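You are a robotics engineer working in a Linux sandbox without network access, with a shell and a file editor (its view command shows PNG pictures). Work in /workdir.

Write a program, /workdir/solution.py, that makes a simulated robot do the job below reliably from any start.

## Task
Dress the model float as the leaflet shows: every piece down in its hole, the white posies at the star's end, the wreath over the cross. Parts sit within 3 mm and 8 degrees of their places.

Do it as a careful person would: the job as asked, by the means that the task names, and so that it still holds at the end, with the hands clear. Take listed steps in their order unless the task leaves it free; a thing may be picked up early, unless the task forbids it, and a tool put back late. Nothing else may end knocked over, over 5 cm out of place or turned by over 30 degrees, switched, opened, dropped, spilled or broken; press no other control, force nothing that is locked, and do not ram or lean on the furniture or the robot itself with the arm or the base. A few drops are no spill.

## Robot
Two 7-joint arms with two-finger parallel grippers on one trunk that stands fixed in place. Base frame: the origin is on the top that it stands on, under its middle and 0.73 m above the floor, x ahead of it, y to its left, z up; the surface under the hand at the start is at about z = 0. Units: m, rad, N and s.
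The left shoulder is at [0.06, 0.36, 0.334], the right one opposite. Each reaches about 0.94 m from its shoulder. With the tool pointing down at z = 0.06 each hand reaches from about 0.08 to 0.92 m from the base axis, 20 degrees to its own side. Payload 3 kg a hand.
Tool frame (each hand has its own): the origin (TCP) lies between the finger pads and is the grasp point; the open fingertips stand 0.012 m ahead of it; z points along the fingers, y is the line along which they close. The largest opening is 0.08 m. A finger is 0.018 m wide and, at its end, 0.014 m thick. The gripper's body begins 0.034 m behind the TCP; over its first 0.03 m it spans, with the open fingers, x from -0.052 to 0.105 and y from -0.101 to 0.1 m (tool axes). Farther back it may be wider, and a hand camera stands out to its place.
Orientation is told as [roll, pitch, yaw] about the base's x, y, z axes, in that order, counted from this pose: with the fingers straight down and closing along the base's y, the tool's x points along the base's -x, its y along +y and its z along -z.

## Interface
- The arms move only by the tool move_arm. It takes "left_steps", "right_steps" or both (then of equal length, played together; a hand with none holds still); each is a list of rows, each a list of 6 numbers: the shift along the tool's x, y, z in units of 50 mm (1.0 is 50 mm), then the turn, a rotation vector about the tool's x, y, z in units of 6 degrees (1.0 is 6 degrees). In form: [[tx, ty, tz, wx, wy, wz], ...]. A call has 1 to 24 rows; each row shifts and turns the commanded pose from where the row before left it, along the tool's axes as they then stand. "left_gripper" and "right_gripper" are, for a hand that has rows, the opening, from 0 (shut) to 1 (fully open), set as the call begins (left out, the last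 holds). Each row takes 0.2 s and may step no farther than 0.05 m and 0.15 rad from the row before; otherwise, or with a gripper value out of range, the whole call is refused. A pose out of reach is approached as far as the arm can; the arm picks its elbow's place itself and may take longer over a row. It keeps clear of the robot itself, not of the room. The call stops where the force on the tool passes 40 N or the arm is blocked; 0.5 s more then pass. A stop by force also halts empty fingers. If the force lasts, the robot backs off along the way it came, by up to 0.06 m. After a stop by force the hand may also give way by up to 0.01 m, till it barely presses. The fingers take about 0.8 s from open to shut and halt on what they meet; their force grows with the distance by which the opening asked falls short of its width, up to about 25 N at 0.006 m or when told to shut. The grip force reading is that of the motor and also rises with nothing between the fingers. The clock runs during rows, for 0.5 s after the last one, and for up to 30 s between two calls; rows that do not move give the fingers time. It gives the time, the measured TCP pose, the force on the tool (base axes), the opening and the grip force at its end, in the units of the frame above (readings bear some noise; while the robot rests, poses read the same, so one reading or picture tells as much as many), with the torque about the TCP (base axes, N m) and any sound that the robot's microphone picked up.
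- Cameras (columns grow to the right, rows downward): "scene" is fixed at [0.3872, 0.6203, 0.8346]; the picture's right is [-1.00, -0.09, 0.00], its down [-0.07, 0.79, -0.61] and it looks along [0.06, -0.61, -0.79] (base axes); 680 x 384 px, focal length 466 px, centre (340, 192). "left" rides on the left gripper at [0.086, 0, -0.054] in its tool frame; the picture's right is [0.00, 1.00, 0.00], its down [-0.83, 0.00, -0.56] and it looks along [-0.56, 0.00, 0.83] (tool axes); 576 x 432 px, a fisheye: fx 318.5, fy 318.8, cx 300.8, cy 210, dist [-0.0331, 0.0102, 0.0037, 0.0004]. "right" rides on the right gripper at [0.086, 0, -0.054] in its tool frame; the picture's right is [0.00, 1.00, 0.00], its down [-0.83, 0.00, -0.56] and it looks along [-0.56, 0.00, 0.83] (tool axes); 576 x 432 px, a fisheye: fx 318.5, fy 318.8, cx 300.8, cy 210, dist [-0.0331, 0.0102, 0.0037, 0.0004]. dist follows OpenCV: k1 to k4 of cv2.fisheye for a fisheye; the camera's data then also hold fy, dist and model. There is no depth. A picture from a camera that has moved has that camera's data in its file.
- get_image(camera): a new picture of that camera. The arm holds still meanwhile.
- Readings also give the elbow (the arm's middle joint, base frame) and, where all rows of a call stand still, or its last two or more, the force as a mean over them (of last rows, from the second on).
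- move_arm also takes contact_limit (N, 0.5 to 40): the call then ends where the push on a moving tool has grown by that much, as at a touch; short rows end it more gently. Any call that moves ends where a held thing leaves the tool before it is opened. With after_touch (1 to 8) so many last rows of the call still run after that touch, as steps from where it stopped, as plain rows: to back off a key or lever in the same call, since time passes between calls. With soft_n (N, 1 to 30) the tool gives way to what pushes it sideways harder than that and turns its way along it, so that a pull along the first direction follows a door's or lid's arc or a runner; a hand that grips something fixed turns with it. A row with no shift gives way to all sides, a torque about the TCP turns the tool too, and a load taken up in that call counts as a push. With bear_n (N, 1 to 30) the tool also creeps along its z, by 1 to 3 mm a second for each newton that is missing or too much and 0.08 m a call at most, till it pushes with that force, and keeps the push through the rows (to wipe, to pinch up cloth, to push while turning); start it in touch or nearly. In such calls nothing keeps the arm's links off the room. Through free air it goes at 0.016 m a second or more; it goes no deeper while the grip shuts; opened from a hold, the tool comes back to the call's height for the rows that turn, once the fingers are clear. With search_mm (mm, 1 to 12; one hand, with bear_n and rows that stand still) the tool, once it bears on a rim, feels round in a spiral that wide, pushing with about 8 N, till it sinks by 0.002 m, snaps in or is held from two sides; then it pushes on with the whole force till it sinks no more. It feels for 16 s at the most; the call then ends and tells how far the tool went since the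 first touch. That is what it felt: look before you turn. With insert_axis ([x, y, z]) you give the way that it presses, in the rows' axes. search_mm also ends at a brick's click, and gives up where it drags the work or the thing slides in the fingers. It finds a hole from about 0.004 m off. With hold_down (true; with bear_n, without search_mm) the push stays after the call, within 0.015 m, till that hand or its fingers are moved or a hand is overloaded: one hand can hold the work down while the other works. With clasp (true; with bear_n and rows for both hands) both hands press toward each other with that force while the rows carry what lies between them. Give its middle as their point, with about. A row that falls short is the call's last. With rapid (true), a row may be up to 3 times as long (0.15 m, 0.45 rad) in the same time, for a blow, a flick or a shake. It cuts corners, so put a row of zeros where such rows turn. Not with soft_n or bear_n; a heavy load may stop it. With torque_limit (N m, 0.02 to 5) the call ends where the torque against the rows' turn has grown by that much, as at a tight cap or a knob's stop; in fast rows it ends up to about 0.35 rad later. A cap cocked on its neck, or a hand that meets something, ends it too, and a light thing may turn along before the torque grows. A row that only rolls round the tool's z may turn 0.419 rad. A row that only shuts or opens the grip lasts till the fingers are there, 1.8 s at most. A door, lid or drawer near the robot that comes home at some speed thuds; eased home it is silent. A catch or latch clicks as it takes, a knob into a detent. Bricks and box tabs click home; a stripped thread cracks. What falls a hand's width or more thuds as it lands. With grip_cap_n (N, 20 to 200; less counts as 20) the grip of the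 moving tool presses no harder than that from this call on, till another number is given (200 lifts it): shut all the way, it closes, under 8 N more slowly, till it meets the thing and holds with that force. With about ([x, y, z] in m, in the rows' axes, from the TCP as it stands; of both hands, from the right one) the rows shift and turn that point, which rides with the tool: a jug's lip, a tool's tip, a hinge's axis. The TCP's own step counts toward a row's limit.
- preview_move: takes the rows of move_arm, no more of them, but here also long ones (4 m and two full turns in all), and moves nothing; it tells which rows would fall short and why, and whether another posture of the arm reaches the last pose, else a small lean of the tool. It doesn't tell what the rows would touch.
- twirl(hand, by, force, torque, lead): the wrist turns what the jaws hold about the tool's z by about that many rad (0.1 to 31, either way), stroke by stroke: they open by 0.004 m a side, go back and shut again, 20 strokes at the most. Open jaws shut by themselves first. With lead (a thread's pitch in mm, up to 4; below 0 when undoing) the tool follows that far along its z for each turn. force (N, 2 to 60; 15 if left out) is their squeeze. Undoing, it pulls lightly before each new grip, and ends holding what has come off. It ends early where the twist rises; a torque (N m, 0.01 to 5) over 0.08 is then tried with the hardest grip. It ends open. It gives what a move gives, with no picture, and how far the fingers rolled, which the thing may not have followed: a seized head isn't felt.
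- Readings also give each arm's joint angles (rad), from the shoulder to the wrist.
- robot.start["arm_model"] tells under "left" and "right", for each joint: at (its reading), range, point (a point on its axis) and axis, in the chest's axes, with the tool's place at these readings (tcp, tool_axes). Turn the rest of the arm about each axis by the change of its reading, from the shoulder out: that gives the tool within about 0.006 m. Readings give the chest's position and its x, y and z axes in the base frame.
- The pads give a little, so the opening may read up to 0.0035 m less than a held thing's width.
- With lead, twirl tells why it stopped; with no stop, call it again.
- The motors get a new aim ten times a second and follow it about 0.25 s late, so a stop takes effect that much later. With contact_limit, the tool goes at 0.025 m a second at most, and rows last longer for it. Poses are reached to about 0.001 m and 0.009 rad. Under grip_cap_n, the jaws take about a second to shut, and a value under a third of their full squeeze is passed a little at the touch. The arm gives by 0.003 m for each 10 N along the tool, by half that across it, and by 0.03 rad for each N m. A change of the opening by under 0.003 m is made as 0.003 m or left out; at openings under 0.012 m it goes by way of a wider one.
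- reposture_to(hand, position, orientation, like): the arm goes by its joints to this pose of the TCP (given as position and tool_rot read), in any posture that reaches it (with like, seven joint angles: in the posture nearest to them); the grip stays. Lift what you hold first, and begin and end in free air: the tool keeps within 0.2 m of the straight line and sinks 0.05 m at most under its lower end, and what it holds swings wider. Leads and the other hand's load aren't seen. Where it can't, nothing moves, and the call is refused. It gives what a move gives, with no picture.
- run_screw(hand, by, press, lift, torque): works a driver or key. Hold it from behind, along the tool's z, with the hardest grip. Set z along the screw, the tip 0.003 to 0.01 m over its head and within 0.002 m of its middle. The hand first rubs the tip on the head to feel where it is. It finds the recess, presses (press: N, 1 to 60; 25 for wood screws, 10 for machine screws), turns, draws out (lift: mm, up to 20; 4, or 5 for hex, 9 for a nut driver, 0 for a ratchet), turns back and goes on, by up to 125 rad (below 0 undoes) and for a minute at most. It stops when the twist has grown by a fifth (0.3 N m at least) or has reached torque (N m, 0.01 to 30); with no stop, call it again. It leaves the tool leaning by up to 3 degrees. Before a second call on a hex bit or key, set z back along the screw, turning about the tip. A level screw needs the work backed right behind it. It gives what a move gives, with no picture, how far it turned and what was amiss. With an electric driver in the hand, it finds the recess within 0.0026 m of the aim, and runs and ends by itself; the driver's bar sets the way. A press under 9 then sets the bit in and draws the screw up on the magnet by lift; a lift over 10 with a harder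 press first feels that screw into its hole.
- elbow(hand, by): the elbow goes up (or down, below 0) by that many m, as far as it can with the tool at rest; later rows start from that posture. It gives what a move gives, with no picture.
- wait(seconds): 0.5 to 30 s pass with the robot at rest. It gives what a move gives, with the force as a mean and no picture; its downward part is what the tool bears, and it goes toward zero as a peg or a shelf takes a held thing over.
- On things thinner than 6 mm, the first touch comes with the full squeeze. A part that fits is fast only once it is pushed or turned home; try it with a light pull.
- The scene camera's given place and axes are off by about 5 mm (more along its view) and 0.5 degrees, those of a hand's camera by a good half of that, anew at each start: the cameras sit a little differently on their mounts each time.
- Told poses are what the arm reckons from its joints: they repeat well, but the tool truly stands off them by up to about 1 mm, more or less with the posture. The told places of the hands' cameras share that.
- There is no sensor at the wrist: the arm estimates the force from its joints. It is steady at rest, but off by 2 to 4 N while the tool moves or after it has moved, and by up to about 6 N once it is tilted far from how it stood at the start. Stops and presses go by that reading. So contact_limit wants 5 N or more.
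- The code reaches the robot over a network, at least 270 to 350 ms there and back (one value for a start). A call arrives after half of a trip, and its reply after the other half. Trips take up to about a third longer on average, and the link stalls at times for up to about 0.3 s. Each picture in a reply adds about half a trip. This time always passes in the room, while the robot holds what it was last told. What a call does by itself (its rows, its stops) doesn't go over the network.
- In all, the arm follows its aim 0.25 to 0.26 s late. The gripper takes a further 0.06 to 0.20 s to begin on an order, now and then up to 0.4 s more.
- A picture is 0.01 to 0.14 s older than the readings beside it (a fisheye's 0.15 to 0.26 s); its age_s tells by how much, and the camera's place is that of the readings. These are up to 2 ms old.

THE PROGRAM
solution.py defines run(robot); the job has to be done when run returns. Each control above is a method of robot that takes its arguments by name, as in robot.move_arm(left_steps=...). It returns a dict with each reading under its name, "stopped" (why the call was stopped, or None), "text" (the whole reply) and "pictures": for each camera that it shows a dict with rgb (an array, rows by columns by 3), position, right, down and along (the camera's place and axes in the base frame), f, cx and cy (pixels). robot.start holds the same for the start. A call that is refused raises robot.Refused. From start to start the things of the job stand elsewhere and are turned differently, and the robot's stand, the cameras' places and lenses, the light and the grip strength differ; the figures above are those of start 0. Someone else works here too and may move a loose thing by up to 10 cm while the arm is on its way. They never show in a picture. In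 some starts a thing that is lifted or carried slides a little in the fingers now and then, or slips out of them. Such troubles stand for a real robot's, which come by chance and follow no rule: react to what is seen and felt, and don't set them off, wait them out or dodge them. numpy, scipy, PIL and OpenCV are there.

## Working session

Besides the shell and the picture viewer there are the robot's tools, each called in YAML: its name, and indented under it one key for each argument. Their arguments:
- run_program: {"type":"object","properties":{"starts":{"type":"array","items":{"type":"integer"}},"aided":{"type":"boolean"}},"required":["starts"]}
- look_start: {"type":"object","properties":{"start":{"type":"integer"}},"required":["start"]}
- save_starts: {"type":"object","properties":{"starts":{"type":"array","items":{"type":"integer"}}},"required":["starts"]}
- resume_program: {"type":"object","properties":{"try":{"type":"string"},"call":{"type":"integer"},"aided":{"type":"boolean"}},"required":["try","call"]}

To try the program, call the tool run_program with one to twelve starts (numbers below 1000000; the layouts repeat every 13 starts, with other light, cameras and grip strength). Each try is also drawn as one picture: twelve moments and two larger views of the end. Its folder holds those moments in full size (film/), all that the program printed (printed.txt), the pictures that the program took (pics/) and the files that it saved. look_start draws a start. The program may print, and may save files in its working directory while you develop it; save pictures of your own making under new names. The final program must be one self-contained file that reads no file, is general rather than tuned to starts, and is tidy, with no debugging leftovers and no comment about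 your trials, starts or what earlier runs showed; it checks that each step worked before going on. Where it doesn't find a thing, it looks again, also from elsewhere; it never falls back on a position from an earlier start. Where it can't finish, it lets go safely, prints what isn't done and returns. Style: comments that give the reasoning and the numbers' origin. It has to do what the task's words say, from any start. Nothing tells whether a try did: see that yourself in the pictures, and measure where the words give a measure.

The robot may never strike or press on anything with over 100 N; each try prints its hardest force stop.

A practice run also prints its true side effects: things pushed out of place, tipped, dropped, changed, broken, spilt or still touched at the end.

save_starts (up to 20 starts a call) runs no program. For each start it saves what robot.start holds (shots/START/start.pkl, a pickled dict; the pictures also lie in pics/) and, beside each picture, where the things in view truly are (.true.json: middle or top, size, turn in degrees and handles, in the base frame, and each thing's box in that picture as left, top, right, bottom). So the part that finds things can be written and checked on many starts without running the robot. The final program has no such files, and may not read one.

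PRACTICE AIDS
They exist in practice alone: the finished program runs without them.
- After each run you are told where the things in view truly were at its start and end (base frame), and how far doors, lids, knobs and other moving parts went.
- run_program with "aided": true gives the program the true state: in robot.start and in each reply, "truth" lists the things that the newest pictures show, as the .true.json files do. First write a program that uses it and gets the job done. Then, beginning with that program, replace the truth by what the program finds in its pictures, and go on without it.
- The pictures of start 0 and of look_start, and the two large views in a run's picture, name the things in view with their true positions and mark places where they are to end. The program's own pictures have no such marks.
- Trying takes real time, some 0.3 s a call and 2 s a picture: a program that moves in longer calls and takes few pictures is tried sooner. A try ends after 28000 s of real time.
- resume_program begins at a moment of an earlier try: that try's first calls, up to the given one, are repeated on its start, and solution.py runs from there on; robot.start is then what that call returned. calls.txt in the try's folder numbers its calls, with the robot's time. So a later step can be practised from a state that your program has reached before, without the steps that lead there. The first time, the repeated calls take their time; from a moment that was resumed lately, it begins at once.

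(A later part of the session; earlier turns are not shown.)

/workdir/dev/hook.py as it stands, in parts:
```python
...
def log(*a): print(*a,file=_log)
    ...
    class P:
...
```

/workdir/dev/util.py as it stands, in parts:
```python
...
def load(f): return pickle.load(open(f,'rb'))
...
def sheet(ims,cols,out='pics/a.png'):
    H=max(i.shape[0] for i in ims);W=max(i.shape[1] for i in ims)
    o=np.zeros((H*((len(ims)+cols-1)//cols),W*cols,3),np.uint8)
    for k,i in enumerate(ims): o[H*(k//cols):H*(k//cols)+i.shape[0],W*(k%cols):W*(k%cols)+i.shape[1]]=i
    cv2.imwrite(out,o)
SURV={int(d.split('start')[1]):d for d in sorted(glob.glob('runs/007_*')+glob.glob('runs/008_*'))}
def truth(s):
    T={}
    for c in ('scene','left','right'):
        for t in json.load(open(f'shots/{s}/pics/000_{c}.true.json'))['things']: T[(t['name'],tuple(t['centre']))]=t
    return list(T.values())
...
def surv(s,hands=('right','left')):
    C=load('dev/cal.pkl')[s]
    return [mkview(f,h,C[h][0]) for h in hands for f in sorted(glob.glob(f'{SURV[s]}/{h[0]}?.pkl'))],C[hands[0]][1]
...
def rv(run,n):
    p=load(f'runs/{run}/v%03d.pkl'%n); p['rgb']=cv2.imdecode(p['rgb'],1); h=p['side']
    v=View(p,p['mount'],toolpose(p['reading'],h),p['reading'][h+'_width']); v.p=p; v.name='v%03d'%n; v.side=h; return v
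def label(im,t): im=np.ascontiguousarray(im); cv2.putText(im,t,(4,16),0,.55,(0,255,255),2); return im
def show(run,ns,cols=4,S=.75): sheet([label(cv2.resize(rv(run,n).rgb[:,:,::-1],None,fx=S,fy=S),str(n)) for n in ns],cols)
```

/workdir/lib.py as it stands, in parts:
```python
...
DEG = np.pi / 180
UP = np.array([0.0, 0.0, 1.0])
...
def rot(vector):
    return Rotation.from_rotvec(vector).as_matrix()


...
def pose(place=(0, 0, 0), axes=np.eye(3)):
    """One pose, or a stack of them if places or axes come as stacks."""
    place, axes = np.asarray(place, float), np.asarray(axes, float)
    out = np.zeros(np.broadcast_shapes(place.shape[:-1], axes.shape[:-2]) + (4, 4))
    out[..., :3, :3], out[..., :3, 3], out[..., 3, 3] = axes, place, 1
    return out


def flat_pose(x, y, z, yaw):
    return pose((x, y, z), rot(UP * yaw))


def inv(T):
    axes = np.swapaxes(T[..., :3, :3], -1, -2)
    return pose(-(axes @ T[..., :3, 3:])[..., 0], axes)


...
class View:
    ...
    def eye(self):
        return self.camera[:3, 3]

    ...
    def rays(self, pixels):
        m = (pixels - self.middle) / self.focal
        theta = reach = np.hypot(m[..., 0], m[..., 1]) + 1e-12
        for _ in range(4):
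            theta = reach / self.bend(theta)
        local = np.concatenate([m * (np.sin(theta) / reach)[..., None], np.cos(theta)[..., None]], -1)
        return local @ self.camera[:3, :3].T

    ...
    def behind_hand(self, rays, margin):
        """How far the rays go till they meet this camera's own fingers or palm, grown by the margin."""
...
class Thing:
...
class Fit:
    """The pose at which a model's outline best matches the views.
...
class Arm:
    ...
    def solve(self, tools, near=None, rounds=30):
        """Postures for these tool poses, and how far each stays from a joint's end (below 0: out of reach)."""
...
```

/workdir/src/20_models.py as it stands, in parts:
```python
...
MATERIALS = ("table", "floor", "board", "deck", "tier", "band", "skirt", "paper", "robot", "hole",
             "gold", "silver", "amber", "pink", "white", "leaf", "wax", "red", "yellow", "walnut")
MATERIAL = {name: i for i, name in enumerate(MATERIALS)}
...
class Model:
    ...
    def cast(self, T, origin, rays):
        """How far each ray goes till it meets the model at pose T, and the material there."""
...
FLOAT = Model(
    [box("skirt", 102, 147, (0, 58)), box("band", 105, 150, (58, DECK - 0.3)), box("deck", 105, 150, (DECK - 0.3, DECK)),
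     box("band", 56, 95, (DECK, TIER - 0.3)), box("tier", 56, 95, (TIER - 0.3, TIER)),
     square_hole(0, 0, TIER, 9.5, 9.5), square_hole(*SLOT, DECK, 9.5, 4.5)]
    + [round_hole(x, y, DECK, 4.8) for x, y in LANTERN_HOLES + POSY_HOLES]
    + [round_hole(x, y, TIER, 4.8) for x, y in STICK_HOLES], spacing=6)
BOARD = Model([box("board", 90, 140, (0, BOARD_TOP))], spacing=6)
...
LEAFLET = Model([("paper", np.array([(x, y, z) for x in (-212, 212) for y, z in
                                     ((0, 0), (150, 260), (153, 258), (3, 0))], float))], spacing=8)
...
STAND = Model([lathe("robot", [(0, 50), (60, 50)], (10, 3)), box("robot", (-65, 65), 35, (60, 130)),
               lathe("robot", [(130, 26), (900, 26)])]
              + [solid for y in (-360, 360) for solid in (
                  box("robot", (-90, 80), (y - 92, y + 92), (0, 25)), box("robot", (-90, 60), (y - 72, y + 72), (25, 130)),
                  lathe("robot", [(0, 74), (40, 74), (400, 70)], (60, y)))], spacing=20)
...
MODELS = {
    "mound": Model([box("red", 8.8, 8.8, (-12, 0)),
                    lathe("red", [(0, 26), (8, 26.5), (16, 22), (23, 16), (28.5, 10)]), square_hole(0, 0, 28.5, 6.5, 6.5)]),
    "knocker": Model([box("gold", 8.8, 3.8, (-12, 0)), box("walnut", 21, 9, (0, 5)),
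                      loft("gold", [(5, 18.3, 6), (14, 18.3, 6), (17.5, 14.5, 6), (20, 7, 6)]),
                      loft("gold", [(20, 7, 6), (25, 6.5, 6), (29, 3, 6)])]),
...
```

View /workdir/pics/a.png

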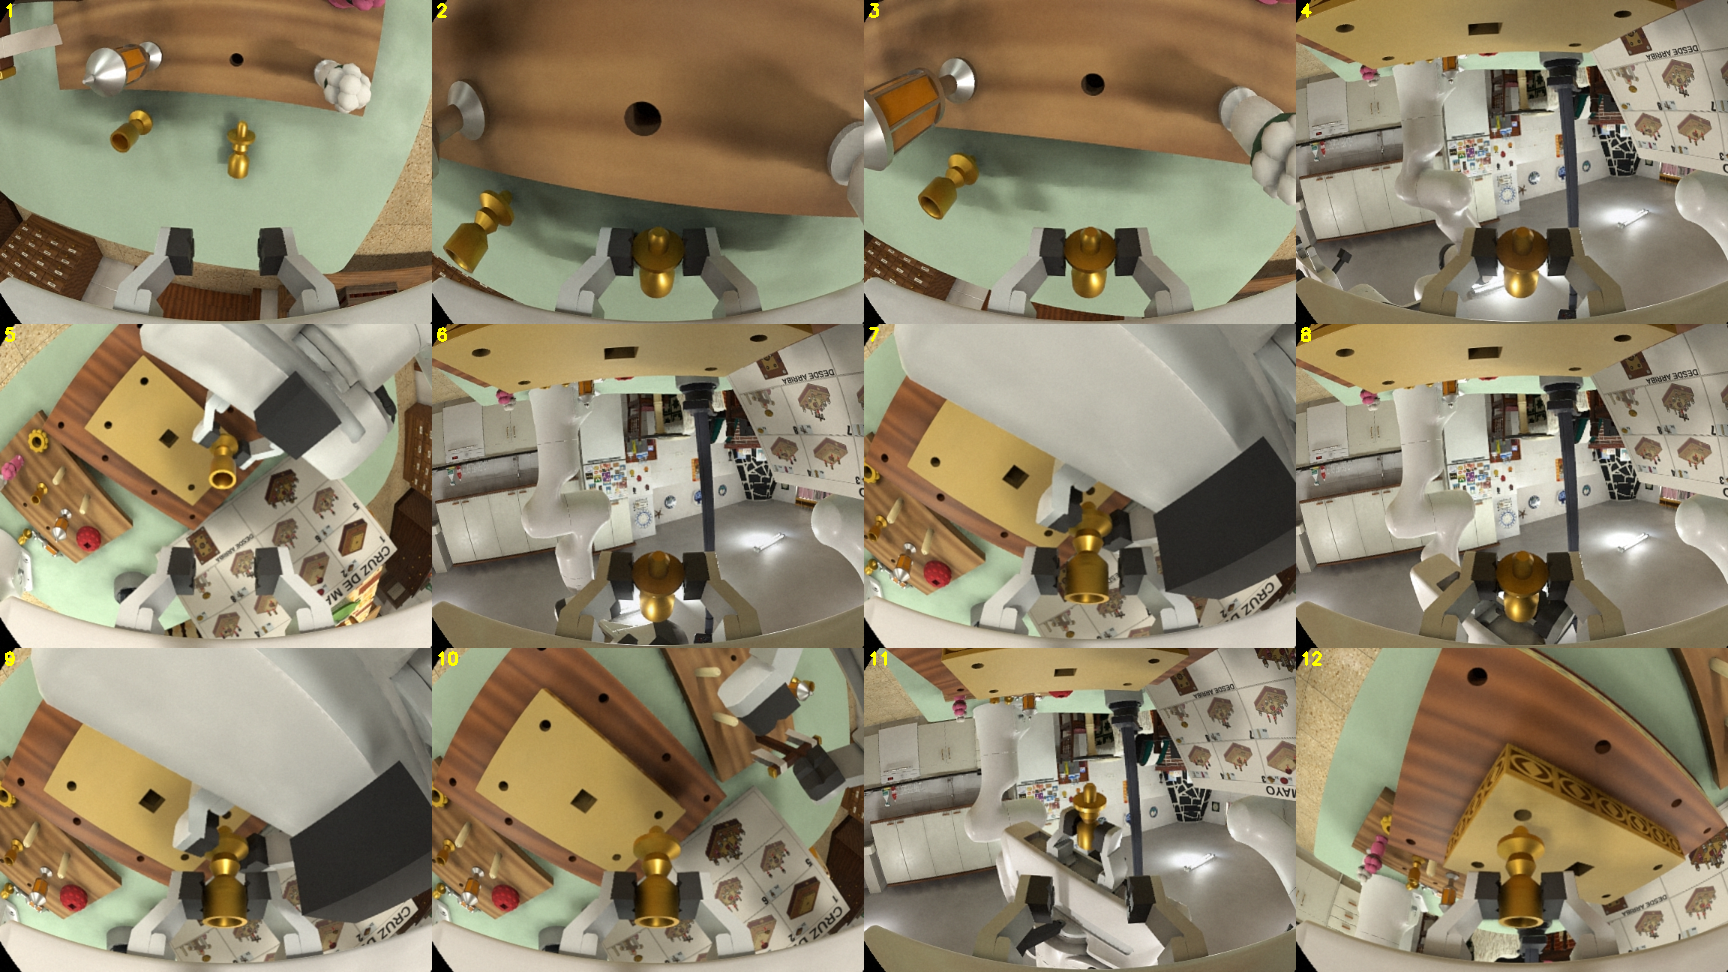

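```bash
cd /workdir
cat >> dev/util.py <<'E'
KIND={'gilt candlestick':'candlestick','little lantern':'lantern','brass knocker':'knocker','white posy':'white posy','pink posy':'pink posy','little taper':'taper','wooden cross':'cross','yellow wreath':'wreath'}
def tthing(t):
    if t['name']=='model float': return Thing('float',FLOAT,flat_pose(*t['centre'][:2],0,t['yaw']*DEG))
    m=MODELS[KIND[t['name']]]; A=rot(UP*t['yaw']*DEG)@rot((t['tilt']*DEG,0,0)); return Thing(KIND[t['name']],m,pose(t['centre']-A@m.centre,A))
E
cat > dev/c1.py <<'E'
from dev.util import *
D=[]
for s in SURV:
  for h in ('right','left'):
    V,F=surv(s,(h,)); tr=truth(s); P=[tthing(t) for t in tr[1:]]; f=Thing('f',FLOAT,F)
    w=[p for p in P if p.kind=='wreath'][0]; c=[p for p in P if p.kind=='cross'][0]
    B=[Thing('b',BOARD,w.T@pose((.062,.102,-.02))),Thing('b',BOARD,c.T@pose((0,-.102,-.02)))]
    P.append(Thing('mound',MODELS['mound'],B[0].T@pose((0,.102,.02)))) if s!=8 else None
    L=Thing('l',LEAFLET,flat_pose(.3,-.185,0,135*DEG))
    for p in P:
        if (p.T[1,3]>0)==(h=='left'): p.T=Fit(p.model,p.T,V,[.002]*3+[.02]*3,others=[f],spreads=(2,1)).T
    meds=[]
    for v in V:
        px=np.mgrid[0:576:2,0:432:2].reshape(2,-1).T.astype(float); R=v.rays(px); d=np.where(R[:,2]<-.1,-v.eye[2]/R[:,2],9); X=v.eye+R*d[:,None]
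        lab=np.where((X[:,0]+X[:,1]<.7)&(X[:,0]-X[:,1]<1.05)&(X[:,0]>.1)&(X[:,1]>-.45)&(X[:,1]<.4),0,np.where((X[:,0]+X[:,1]>.78)&(X[:,0]+X[:,1]<.9),1,-1)); own=np.zeros(len(d),int)
        for t in [f,L,Thing('s',STAND,np.eye(4))]+B+P:
            e,m=t.model.cast(t.T,v.eye,R); k=e<d; d[k]=e[k]; lab[k]=m[k] if t.kind in('f','b','l') or (t.kind!='s' and (t.T[1,3]>0)==(h=='left')) else -1
        lab[(v.behind_hand(R,.004)<d)|(np.hypot(*(px-v.middle).T)>320)]=-1
        im=lab.reshape(288,216).astype(np.int16); k=np.ones((2,2),np.uint8); ok=(cv2.erode(im,k)==cv2.dilate(im,k)).ravel()
        rgb=cv2.GaussianBlur(v.rgb,(0,0),.7)[px[:,1].astype(int),px[:,0].astype(int)]
        white=np.median(rgb[ok&(lab==0)],0); meds.append(white)
        for m in range(len(MATERIALS)):
            c=rgb[ok&(lab==m)]
            if len(c)>3: D.append((s,h,v.name,m,white,c[np.random.permutation(len(c))[:300]]))
    meds=np.array(meds); print(s,h,np.median(meds,0),'g',meds[:,1],'r/g sd %.3f'%np.std(meds[:,0]/meds[:,1]))
pickle.dump(D,open('dev/colours.pkl','wb'))
E
time python3 -m dev.c1;  python3 -c "
from dev.util import *
sheet([cv2.resize(rv('009_start3',n).rgb[150:,150:450,::-1],None,fx=2,fy=2) for n in (29,30,31)],3)"
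```

```text
0 right [135. 148. 127.] g [139. 168. 147. 147. 149. 149. 150. 142.] r/g sd 0.006
0 left [138. 157. 137.] g [157. 165. 157. 159. 154. 164. 148.] r/g sd 0.003
1 right [147.  165.5 148. ] g [151. 167. 168. 173. 169. 164. 155. 151.] r/g sd 0.004
1 left [146. 159. 134.] g [167. 175. 158. 152. 162. 159. 147.] r/g sd 0.003
2 right [128.5 147.5 125.5] g [148. 144. 136. 148. 150. 161. 134. 147.] r/g sd 0.003
2 left [129. 144. 118.] g [153. 137. 159. 144. 149. 135. 137.] r/g sd 0.002
3 right [133.5 148.  131. ] g [149. 161. 148. 155. 148. 129. 120. 148.] r/g sd 0.007
3 left [134. 148. 128.] g [165. 151. 136. 148. 143. 157. 137.] r/g sd 0.004
10 right [122.  147.5 134.5] g [143. 156. 165. 158. 145. 149. 138. 146.] r/g sd 0.006
10 left [129.5 157.  144. ] g [171. 153. 151. 152. 161. 149. 162. 161.] r/g sd 0.004
11 right [126.5 137.  114. ] g [153. 135. 145. 153. 136. 123. 119. 138.] r/g sd 0.007
11 left [121.  132.5 110. ] g [133. 132. 130. 139. 140. 136. 132. 129.] r/g sd 0.003
12 right [112.  121.5  98. ] g [120. 113. 134. 132. 123. 128. 100. 117.] r/g sd 0.006
12 left [108.5 110.   87. ] g [114. 107. 113. 111. 106. 109. 113. 105.] r/g sd 0.007
22 right [144.  157.5 139. ] g [157. 179. 160. 151. 158. 169. 153. 156.] r/g sd 0.002
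22 left [153.  164.5 138. ] g [155. 165. 169. 170. 165. 162. 160. 164.] r/g sd 0.005
4 right [131.  147.5 122. ] g [154. 148. 147. 157. 139. 145. 136. 155.] r/g sd 0.005
4 left [126.5 139.  118. ] g [147. 135. 121. 140. 142. 142. 134. 138.] r/g sd 0.003
5 right [136.  150.5 129. ] g [149.  148.  171.  163.  151.  150.  138.5 151. ] r/g sd 0.003
5 left [131.  149.  130.5] g [154. 139. 157. 147. 151. 164. 147. 143.] r/g sd 0.003
6 right [144.5 164.5 150. ] g [182. 167. 188. 161. 139. 163. 143. 166.] r/g sd 0.003
6 left [148.5 162.  144.5] g [168. 162. 143. 162. 166. 172. 158. 162.] r/g sd 0.007
7 right [134.  142.5 118. ] g [134. 154. 139. 158. 146. 163. 134. 137.] r/g sd 0.006
7 left [134.   151.5  128.75] g [146. 144. 136. 151. 152. 156. 158. 154.] r/g sd 0.002
8 right [120. 140. 128.] g [163. 149. 154. 137. 140. 140. 115. 134.] r/g sd 0.004
8 left [142.5 166.  148.5] g [164. 158. 152. 178. 169. 168. 158. 175.] r/g sd 0.007
real	1m7.577s
user	1m43.760s
sys	0m0.625s
```

View /workdir/pics/a.png

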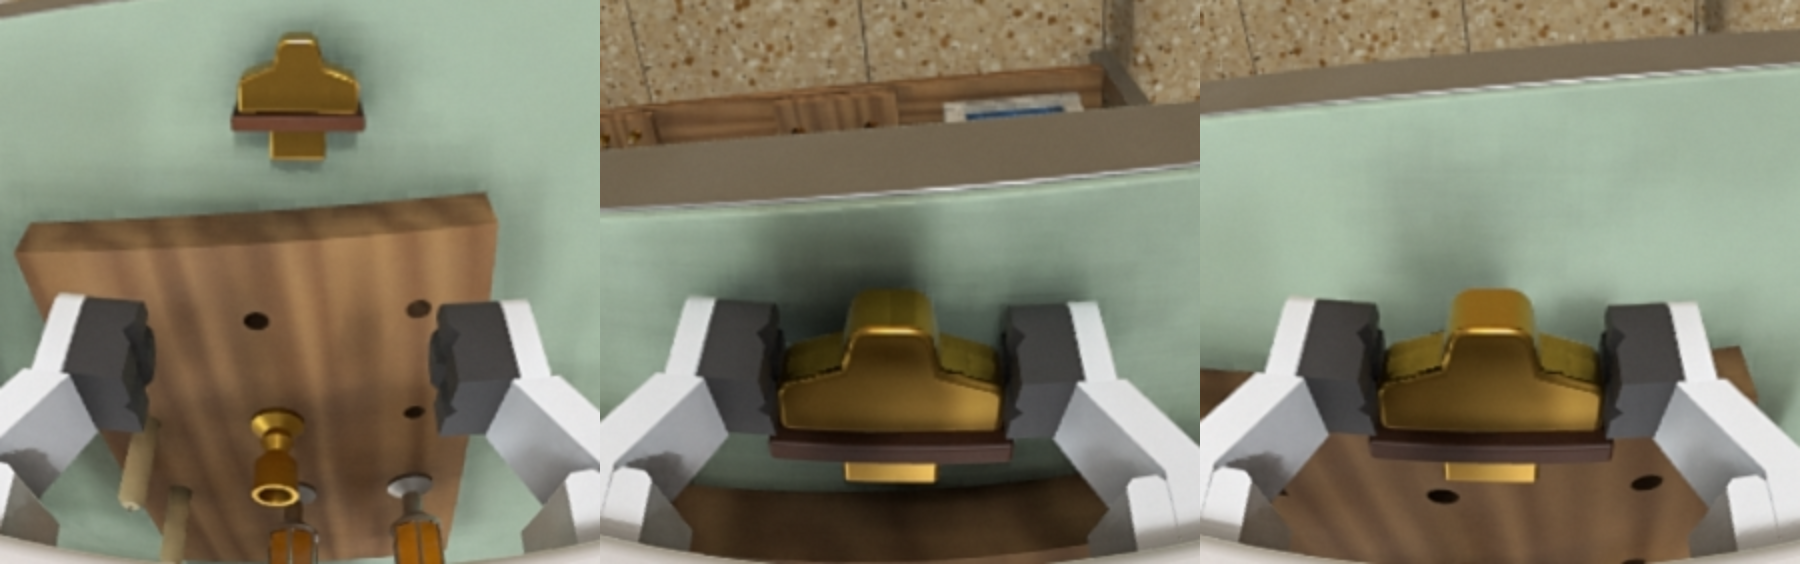

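```bash
cd /workdir && cat > dev/c2.py <<'E'
from dev.util import *
D=load('dev/colours.pkl')
W={}
for s,h,n,m,w,c in D: W.setdefault((s,h),[]).append(w)
W={k:np.median(v,0) for k,v in W.items()}
def feat(c,w):
    l=np.log(c*(150/w)+8); return np.stack([l[:,0]-l[:,1],l[:,2]-l[:,1],l.mean(1)-np.log(158)],1)
X={m:np.vstack([feat(c,W[s,h]) for s,h,n,mm,w,c in D if mm==m]) for m in set(d[3] for d in D)}
ims=[]
if __name__=='__main__':
  for m,x in sorted(X.items()):
    print('%-7s'%MATERIALS[m],len(x),np.median(x,0),(np.percentile(x,84,0)-np.percentile(x,16,0))/2)
    x=x[np.random.permutation(len(x))[:4000]]
    im=np.full((300,470,3),40,np.uint8)
    col=np.clip(np.exp(np.stack([x[:,1],0*x[:,0],x[:,0]],1)-(x[:,0]+x[:,1])[:,None]/3+x[:,2:])*158,0,255)
    for (a,b,l),c in zip(x,col):
        cv2.circle(im,(int(40+a*150),int(80-b*130)),0,c.tolist()); cv2.circle(im,(int(400+l*60),int(80-b*130)),0,c.tolist())
    cv2.line(im,(40,0),(40,300),(90,90,90));cv2.line(im,(0,80),(470,80),(90,90,90)); ims.append(label(im,MATERIALS[m]))
  sheet(ims,4)
E
python3 -m dev.c2
```

```text
table   61200 [-0. -0. -0.] [0.01 0.02 0.21]
floor   45281 [ 0.22 -0.11  0.03] [0.02 0.03 0.14]
board   61200 [ 0.37 -0.24 -0.39] [0.03 0.03 0.18]
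deck    56319 [ 0.49 -0.23 -0.58] [0.04 0.09 0.17]
tier    43146 [ 0.26 -0.36 -0.08] [0.01 0.03 0.08]
band    36240 [ 0.35 -0.69 -0.69] [0.07 0.21 0.31]
skirt   37800 [ 0.72  0.07 -1.27] [0.19 0.21 0.26]
paper   58571 [0.13 0.07 0.1 ] [0.07 0.06 0.38]
hole    30945 [ 0.45 -0.48 -1.59] [0.17 0.46 0.56]
gold    24792 [ 0.35 -0.74 -0.58] [0.09 0.25 0.36]
silver  19319 [ 0.13  0.07 -0.07] [0.03 0.05 0.35]
amber   5611 [ 0.51 -0.65 -0.67] [0.08 0.35 0.2 ]
pink    26283 [ 0.75  0.38 -0.29] [0.08 0.07 0.25]
white   32888 [0.13 0.07 0.11] [0.03 0.03 0.23]
leaf    17 [ 0.22  0.01 -0.85] [0.16 0.1  0.15]
wax     15039 [ 0.2  -0.16 -0.03] [0.04 0.04 0.28]
red     22194 [ 1.2   0.18 -0.75] [0.07 0.04 0.22]
yellow  11656 [ 0.33 -0.94 -0.38] [0.02 0.12 0.18]
walnut  19971 [ 0.45 -0.21 -1.06] [0.11 0.15 0.3 ]
```

View /workdir/pics/a.png

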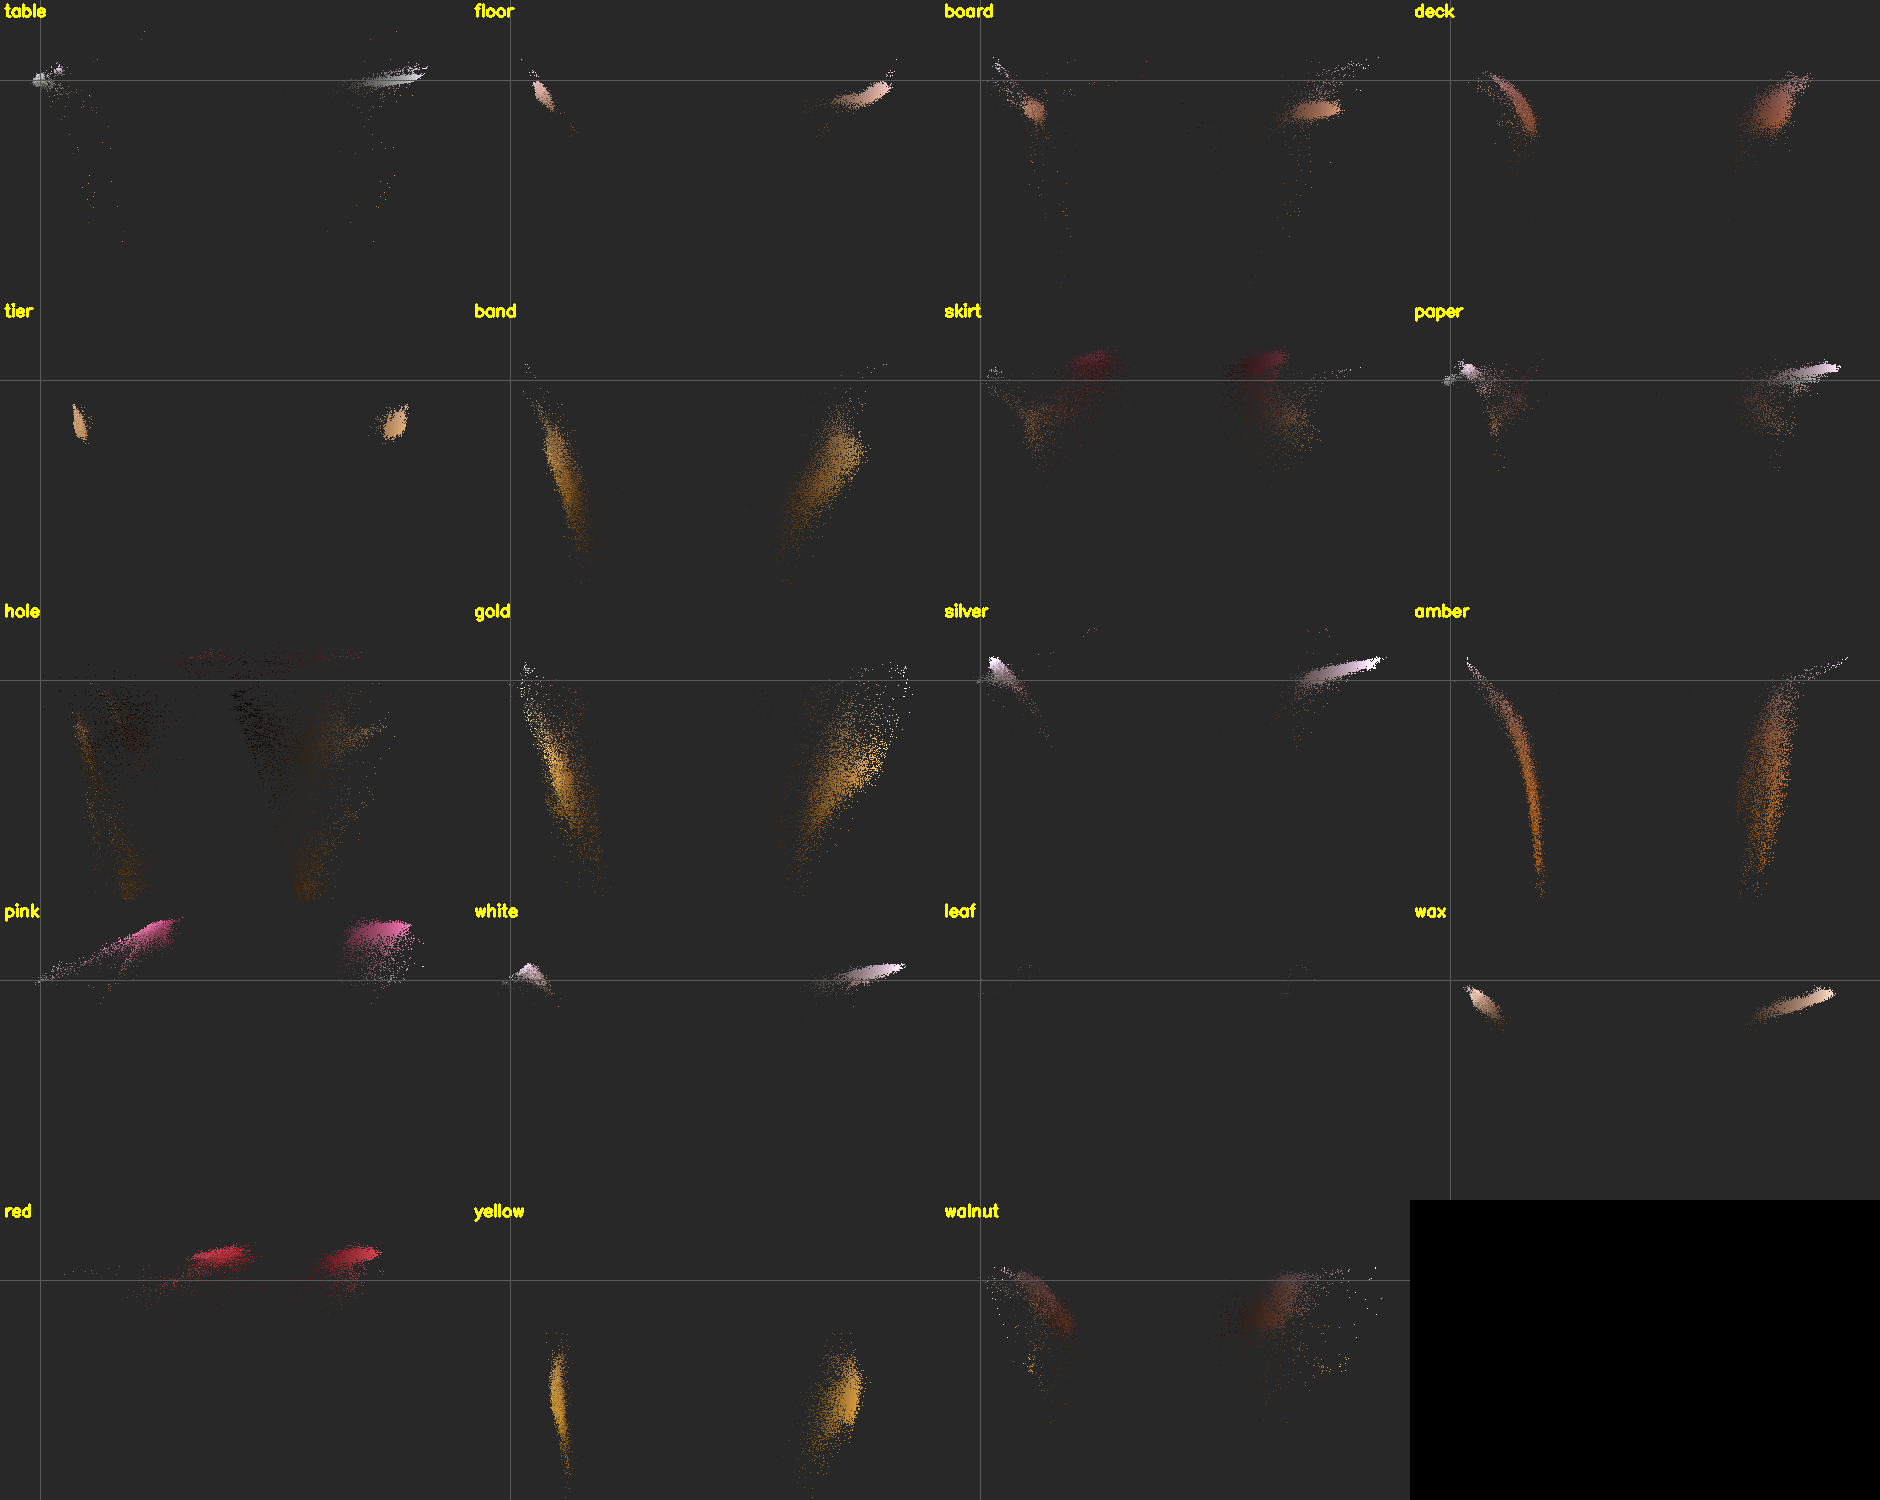

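```bash
cd /workdir && cat > dev/c3.py <<'E'
from dev.c2 import *
X[MATERIAL['white']]=np.vstack([X[MATERIAL['white']][:19000],X[MATERIAL['silver']]])
x=X[MATERIAL['skirt']]; X[MATERIAL['skirt']]=x[x[:,1]>-.08]
for m,x in sorted(X.items()):
    if MATERIALS[m] in('silver','leaf','paper'): continue
    mu=np.median(x,0); C=np.diag(((np.percentile(x,84,0)-np.percentile(x,16,0))/2)**2)
    for i in range(30):
        d=x-mu; r=np.einsum('ni,ij,nj->n',d,np.linalg.inv(C),d); w=(6+3)/(6+r)*(r<40); mu=w@x/w.sum(); d=x-mu; C=(d*w[:,None]).T@d/(r<40).sum()
    C=C+np.diag([.012,.018,0])**2
    sl=np.sqrt(C[2,2]); kb=C[1,2]/C[2,2]; sb=np.sqrt(C[1,1]-kb*C[1,2]); k=np.linalg.solve(C[1:,1:],C[1:,0]); sr=np.sqrt(C[0,0]-k@C[1:,0])
    print('    "%s": (%.2f, %.2f, %.2f, %.3f, %.3f, %.2f, %.2f, %.2f, %.2f),'%(MATERIALS[m],*mu,sr*1.15,sb*1.15,np.hypot(sl,.2),*k,kb))
E
python3 -m dev.c3
```

```text
    "table": (-0.01, -0.00, -0.01, 0.019, 0.024, 0.26, 0.11, 0.00, 0.05),
    "floor": (0.22, -0.11, 0.02, 0.021, 0.032, 0.24, -0.18, -0.04, 0.16),
    "board": (0.37, -0.24, -0.39, 0.026, 0.036, 0.25, -0.10, -0.05, 0.04),
    "deck": (0.49, -0.22, -0.59, 0.029, 0.077, 0.25, -0.41, -0.02, 0.24),
    "tier": (0.26, -0.36, -0.08, 0.019, 0.038, 0.21, -0.10, -0.03, 0.16),
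    "band": (0.35, -0.70, -0.71, 0.037, 0.149, 0.34, -0.17, -0.10, 0.51),
    "skirt": (0.76, 0.12, -1.32, 0.069, 0.055, 0.27, 0.41, -0.13, 0.15),
    "hole": (0.44, -0.61, -1.62, 0.141, 0.437, 0.53, -0.10, -0.16, -0.12),
    "gold": (0.35, -0.75, -0.55, 0.058, 0.209, 0.38, -0.13, -0.13, 0.38),
    "amber": (0.50, -0.68, -0.69, 0.038, 0.311, 0.27, -0.19, -0.03, 0.70),
    "pink": (0.75, 0.38, -0.29, 0.040, 0.047, 0.29, 0.97, -0.16, 0.08),
    "white": (0.13, 0.07, 0.05, 0.028, 0.033, 0.32, -0.20, -0.04, 0.10),
    "wax": (0.20, -0.16, -0.04, 0.027, 0.030, 0.31, -0.10, -0.11, 0.14),
    "red": (1.20, 0.18, -0.75, 0.063, 0.035, 0.27, 0.82, -0.15, 0.10),
    "yellow": (0.33, -0.94, -0.41, 0.022, 0.120, 0.25, -0.04, -0.06, 0.30),
    "walnut": (0.45, -0.19, -1.09, 0.059, 0.114, 0.33, -0.55, -0.04, 0.30),
```

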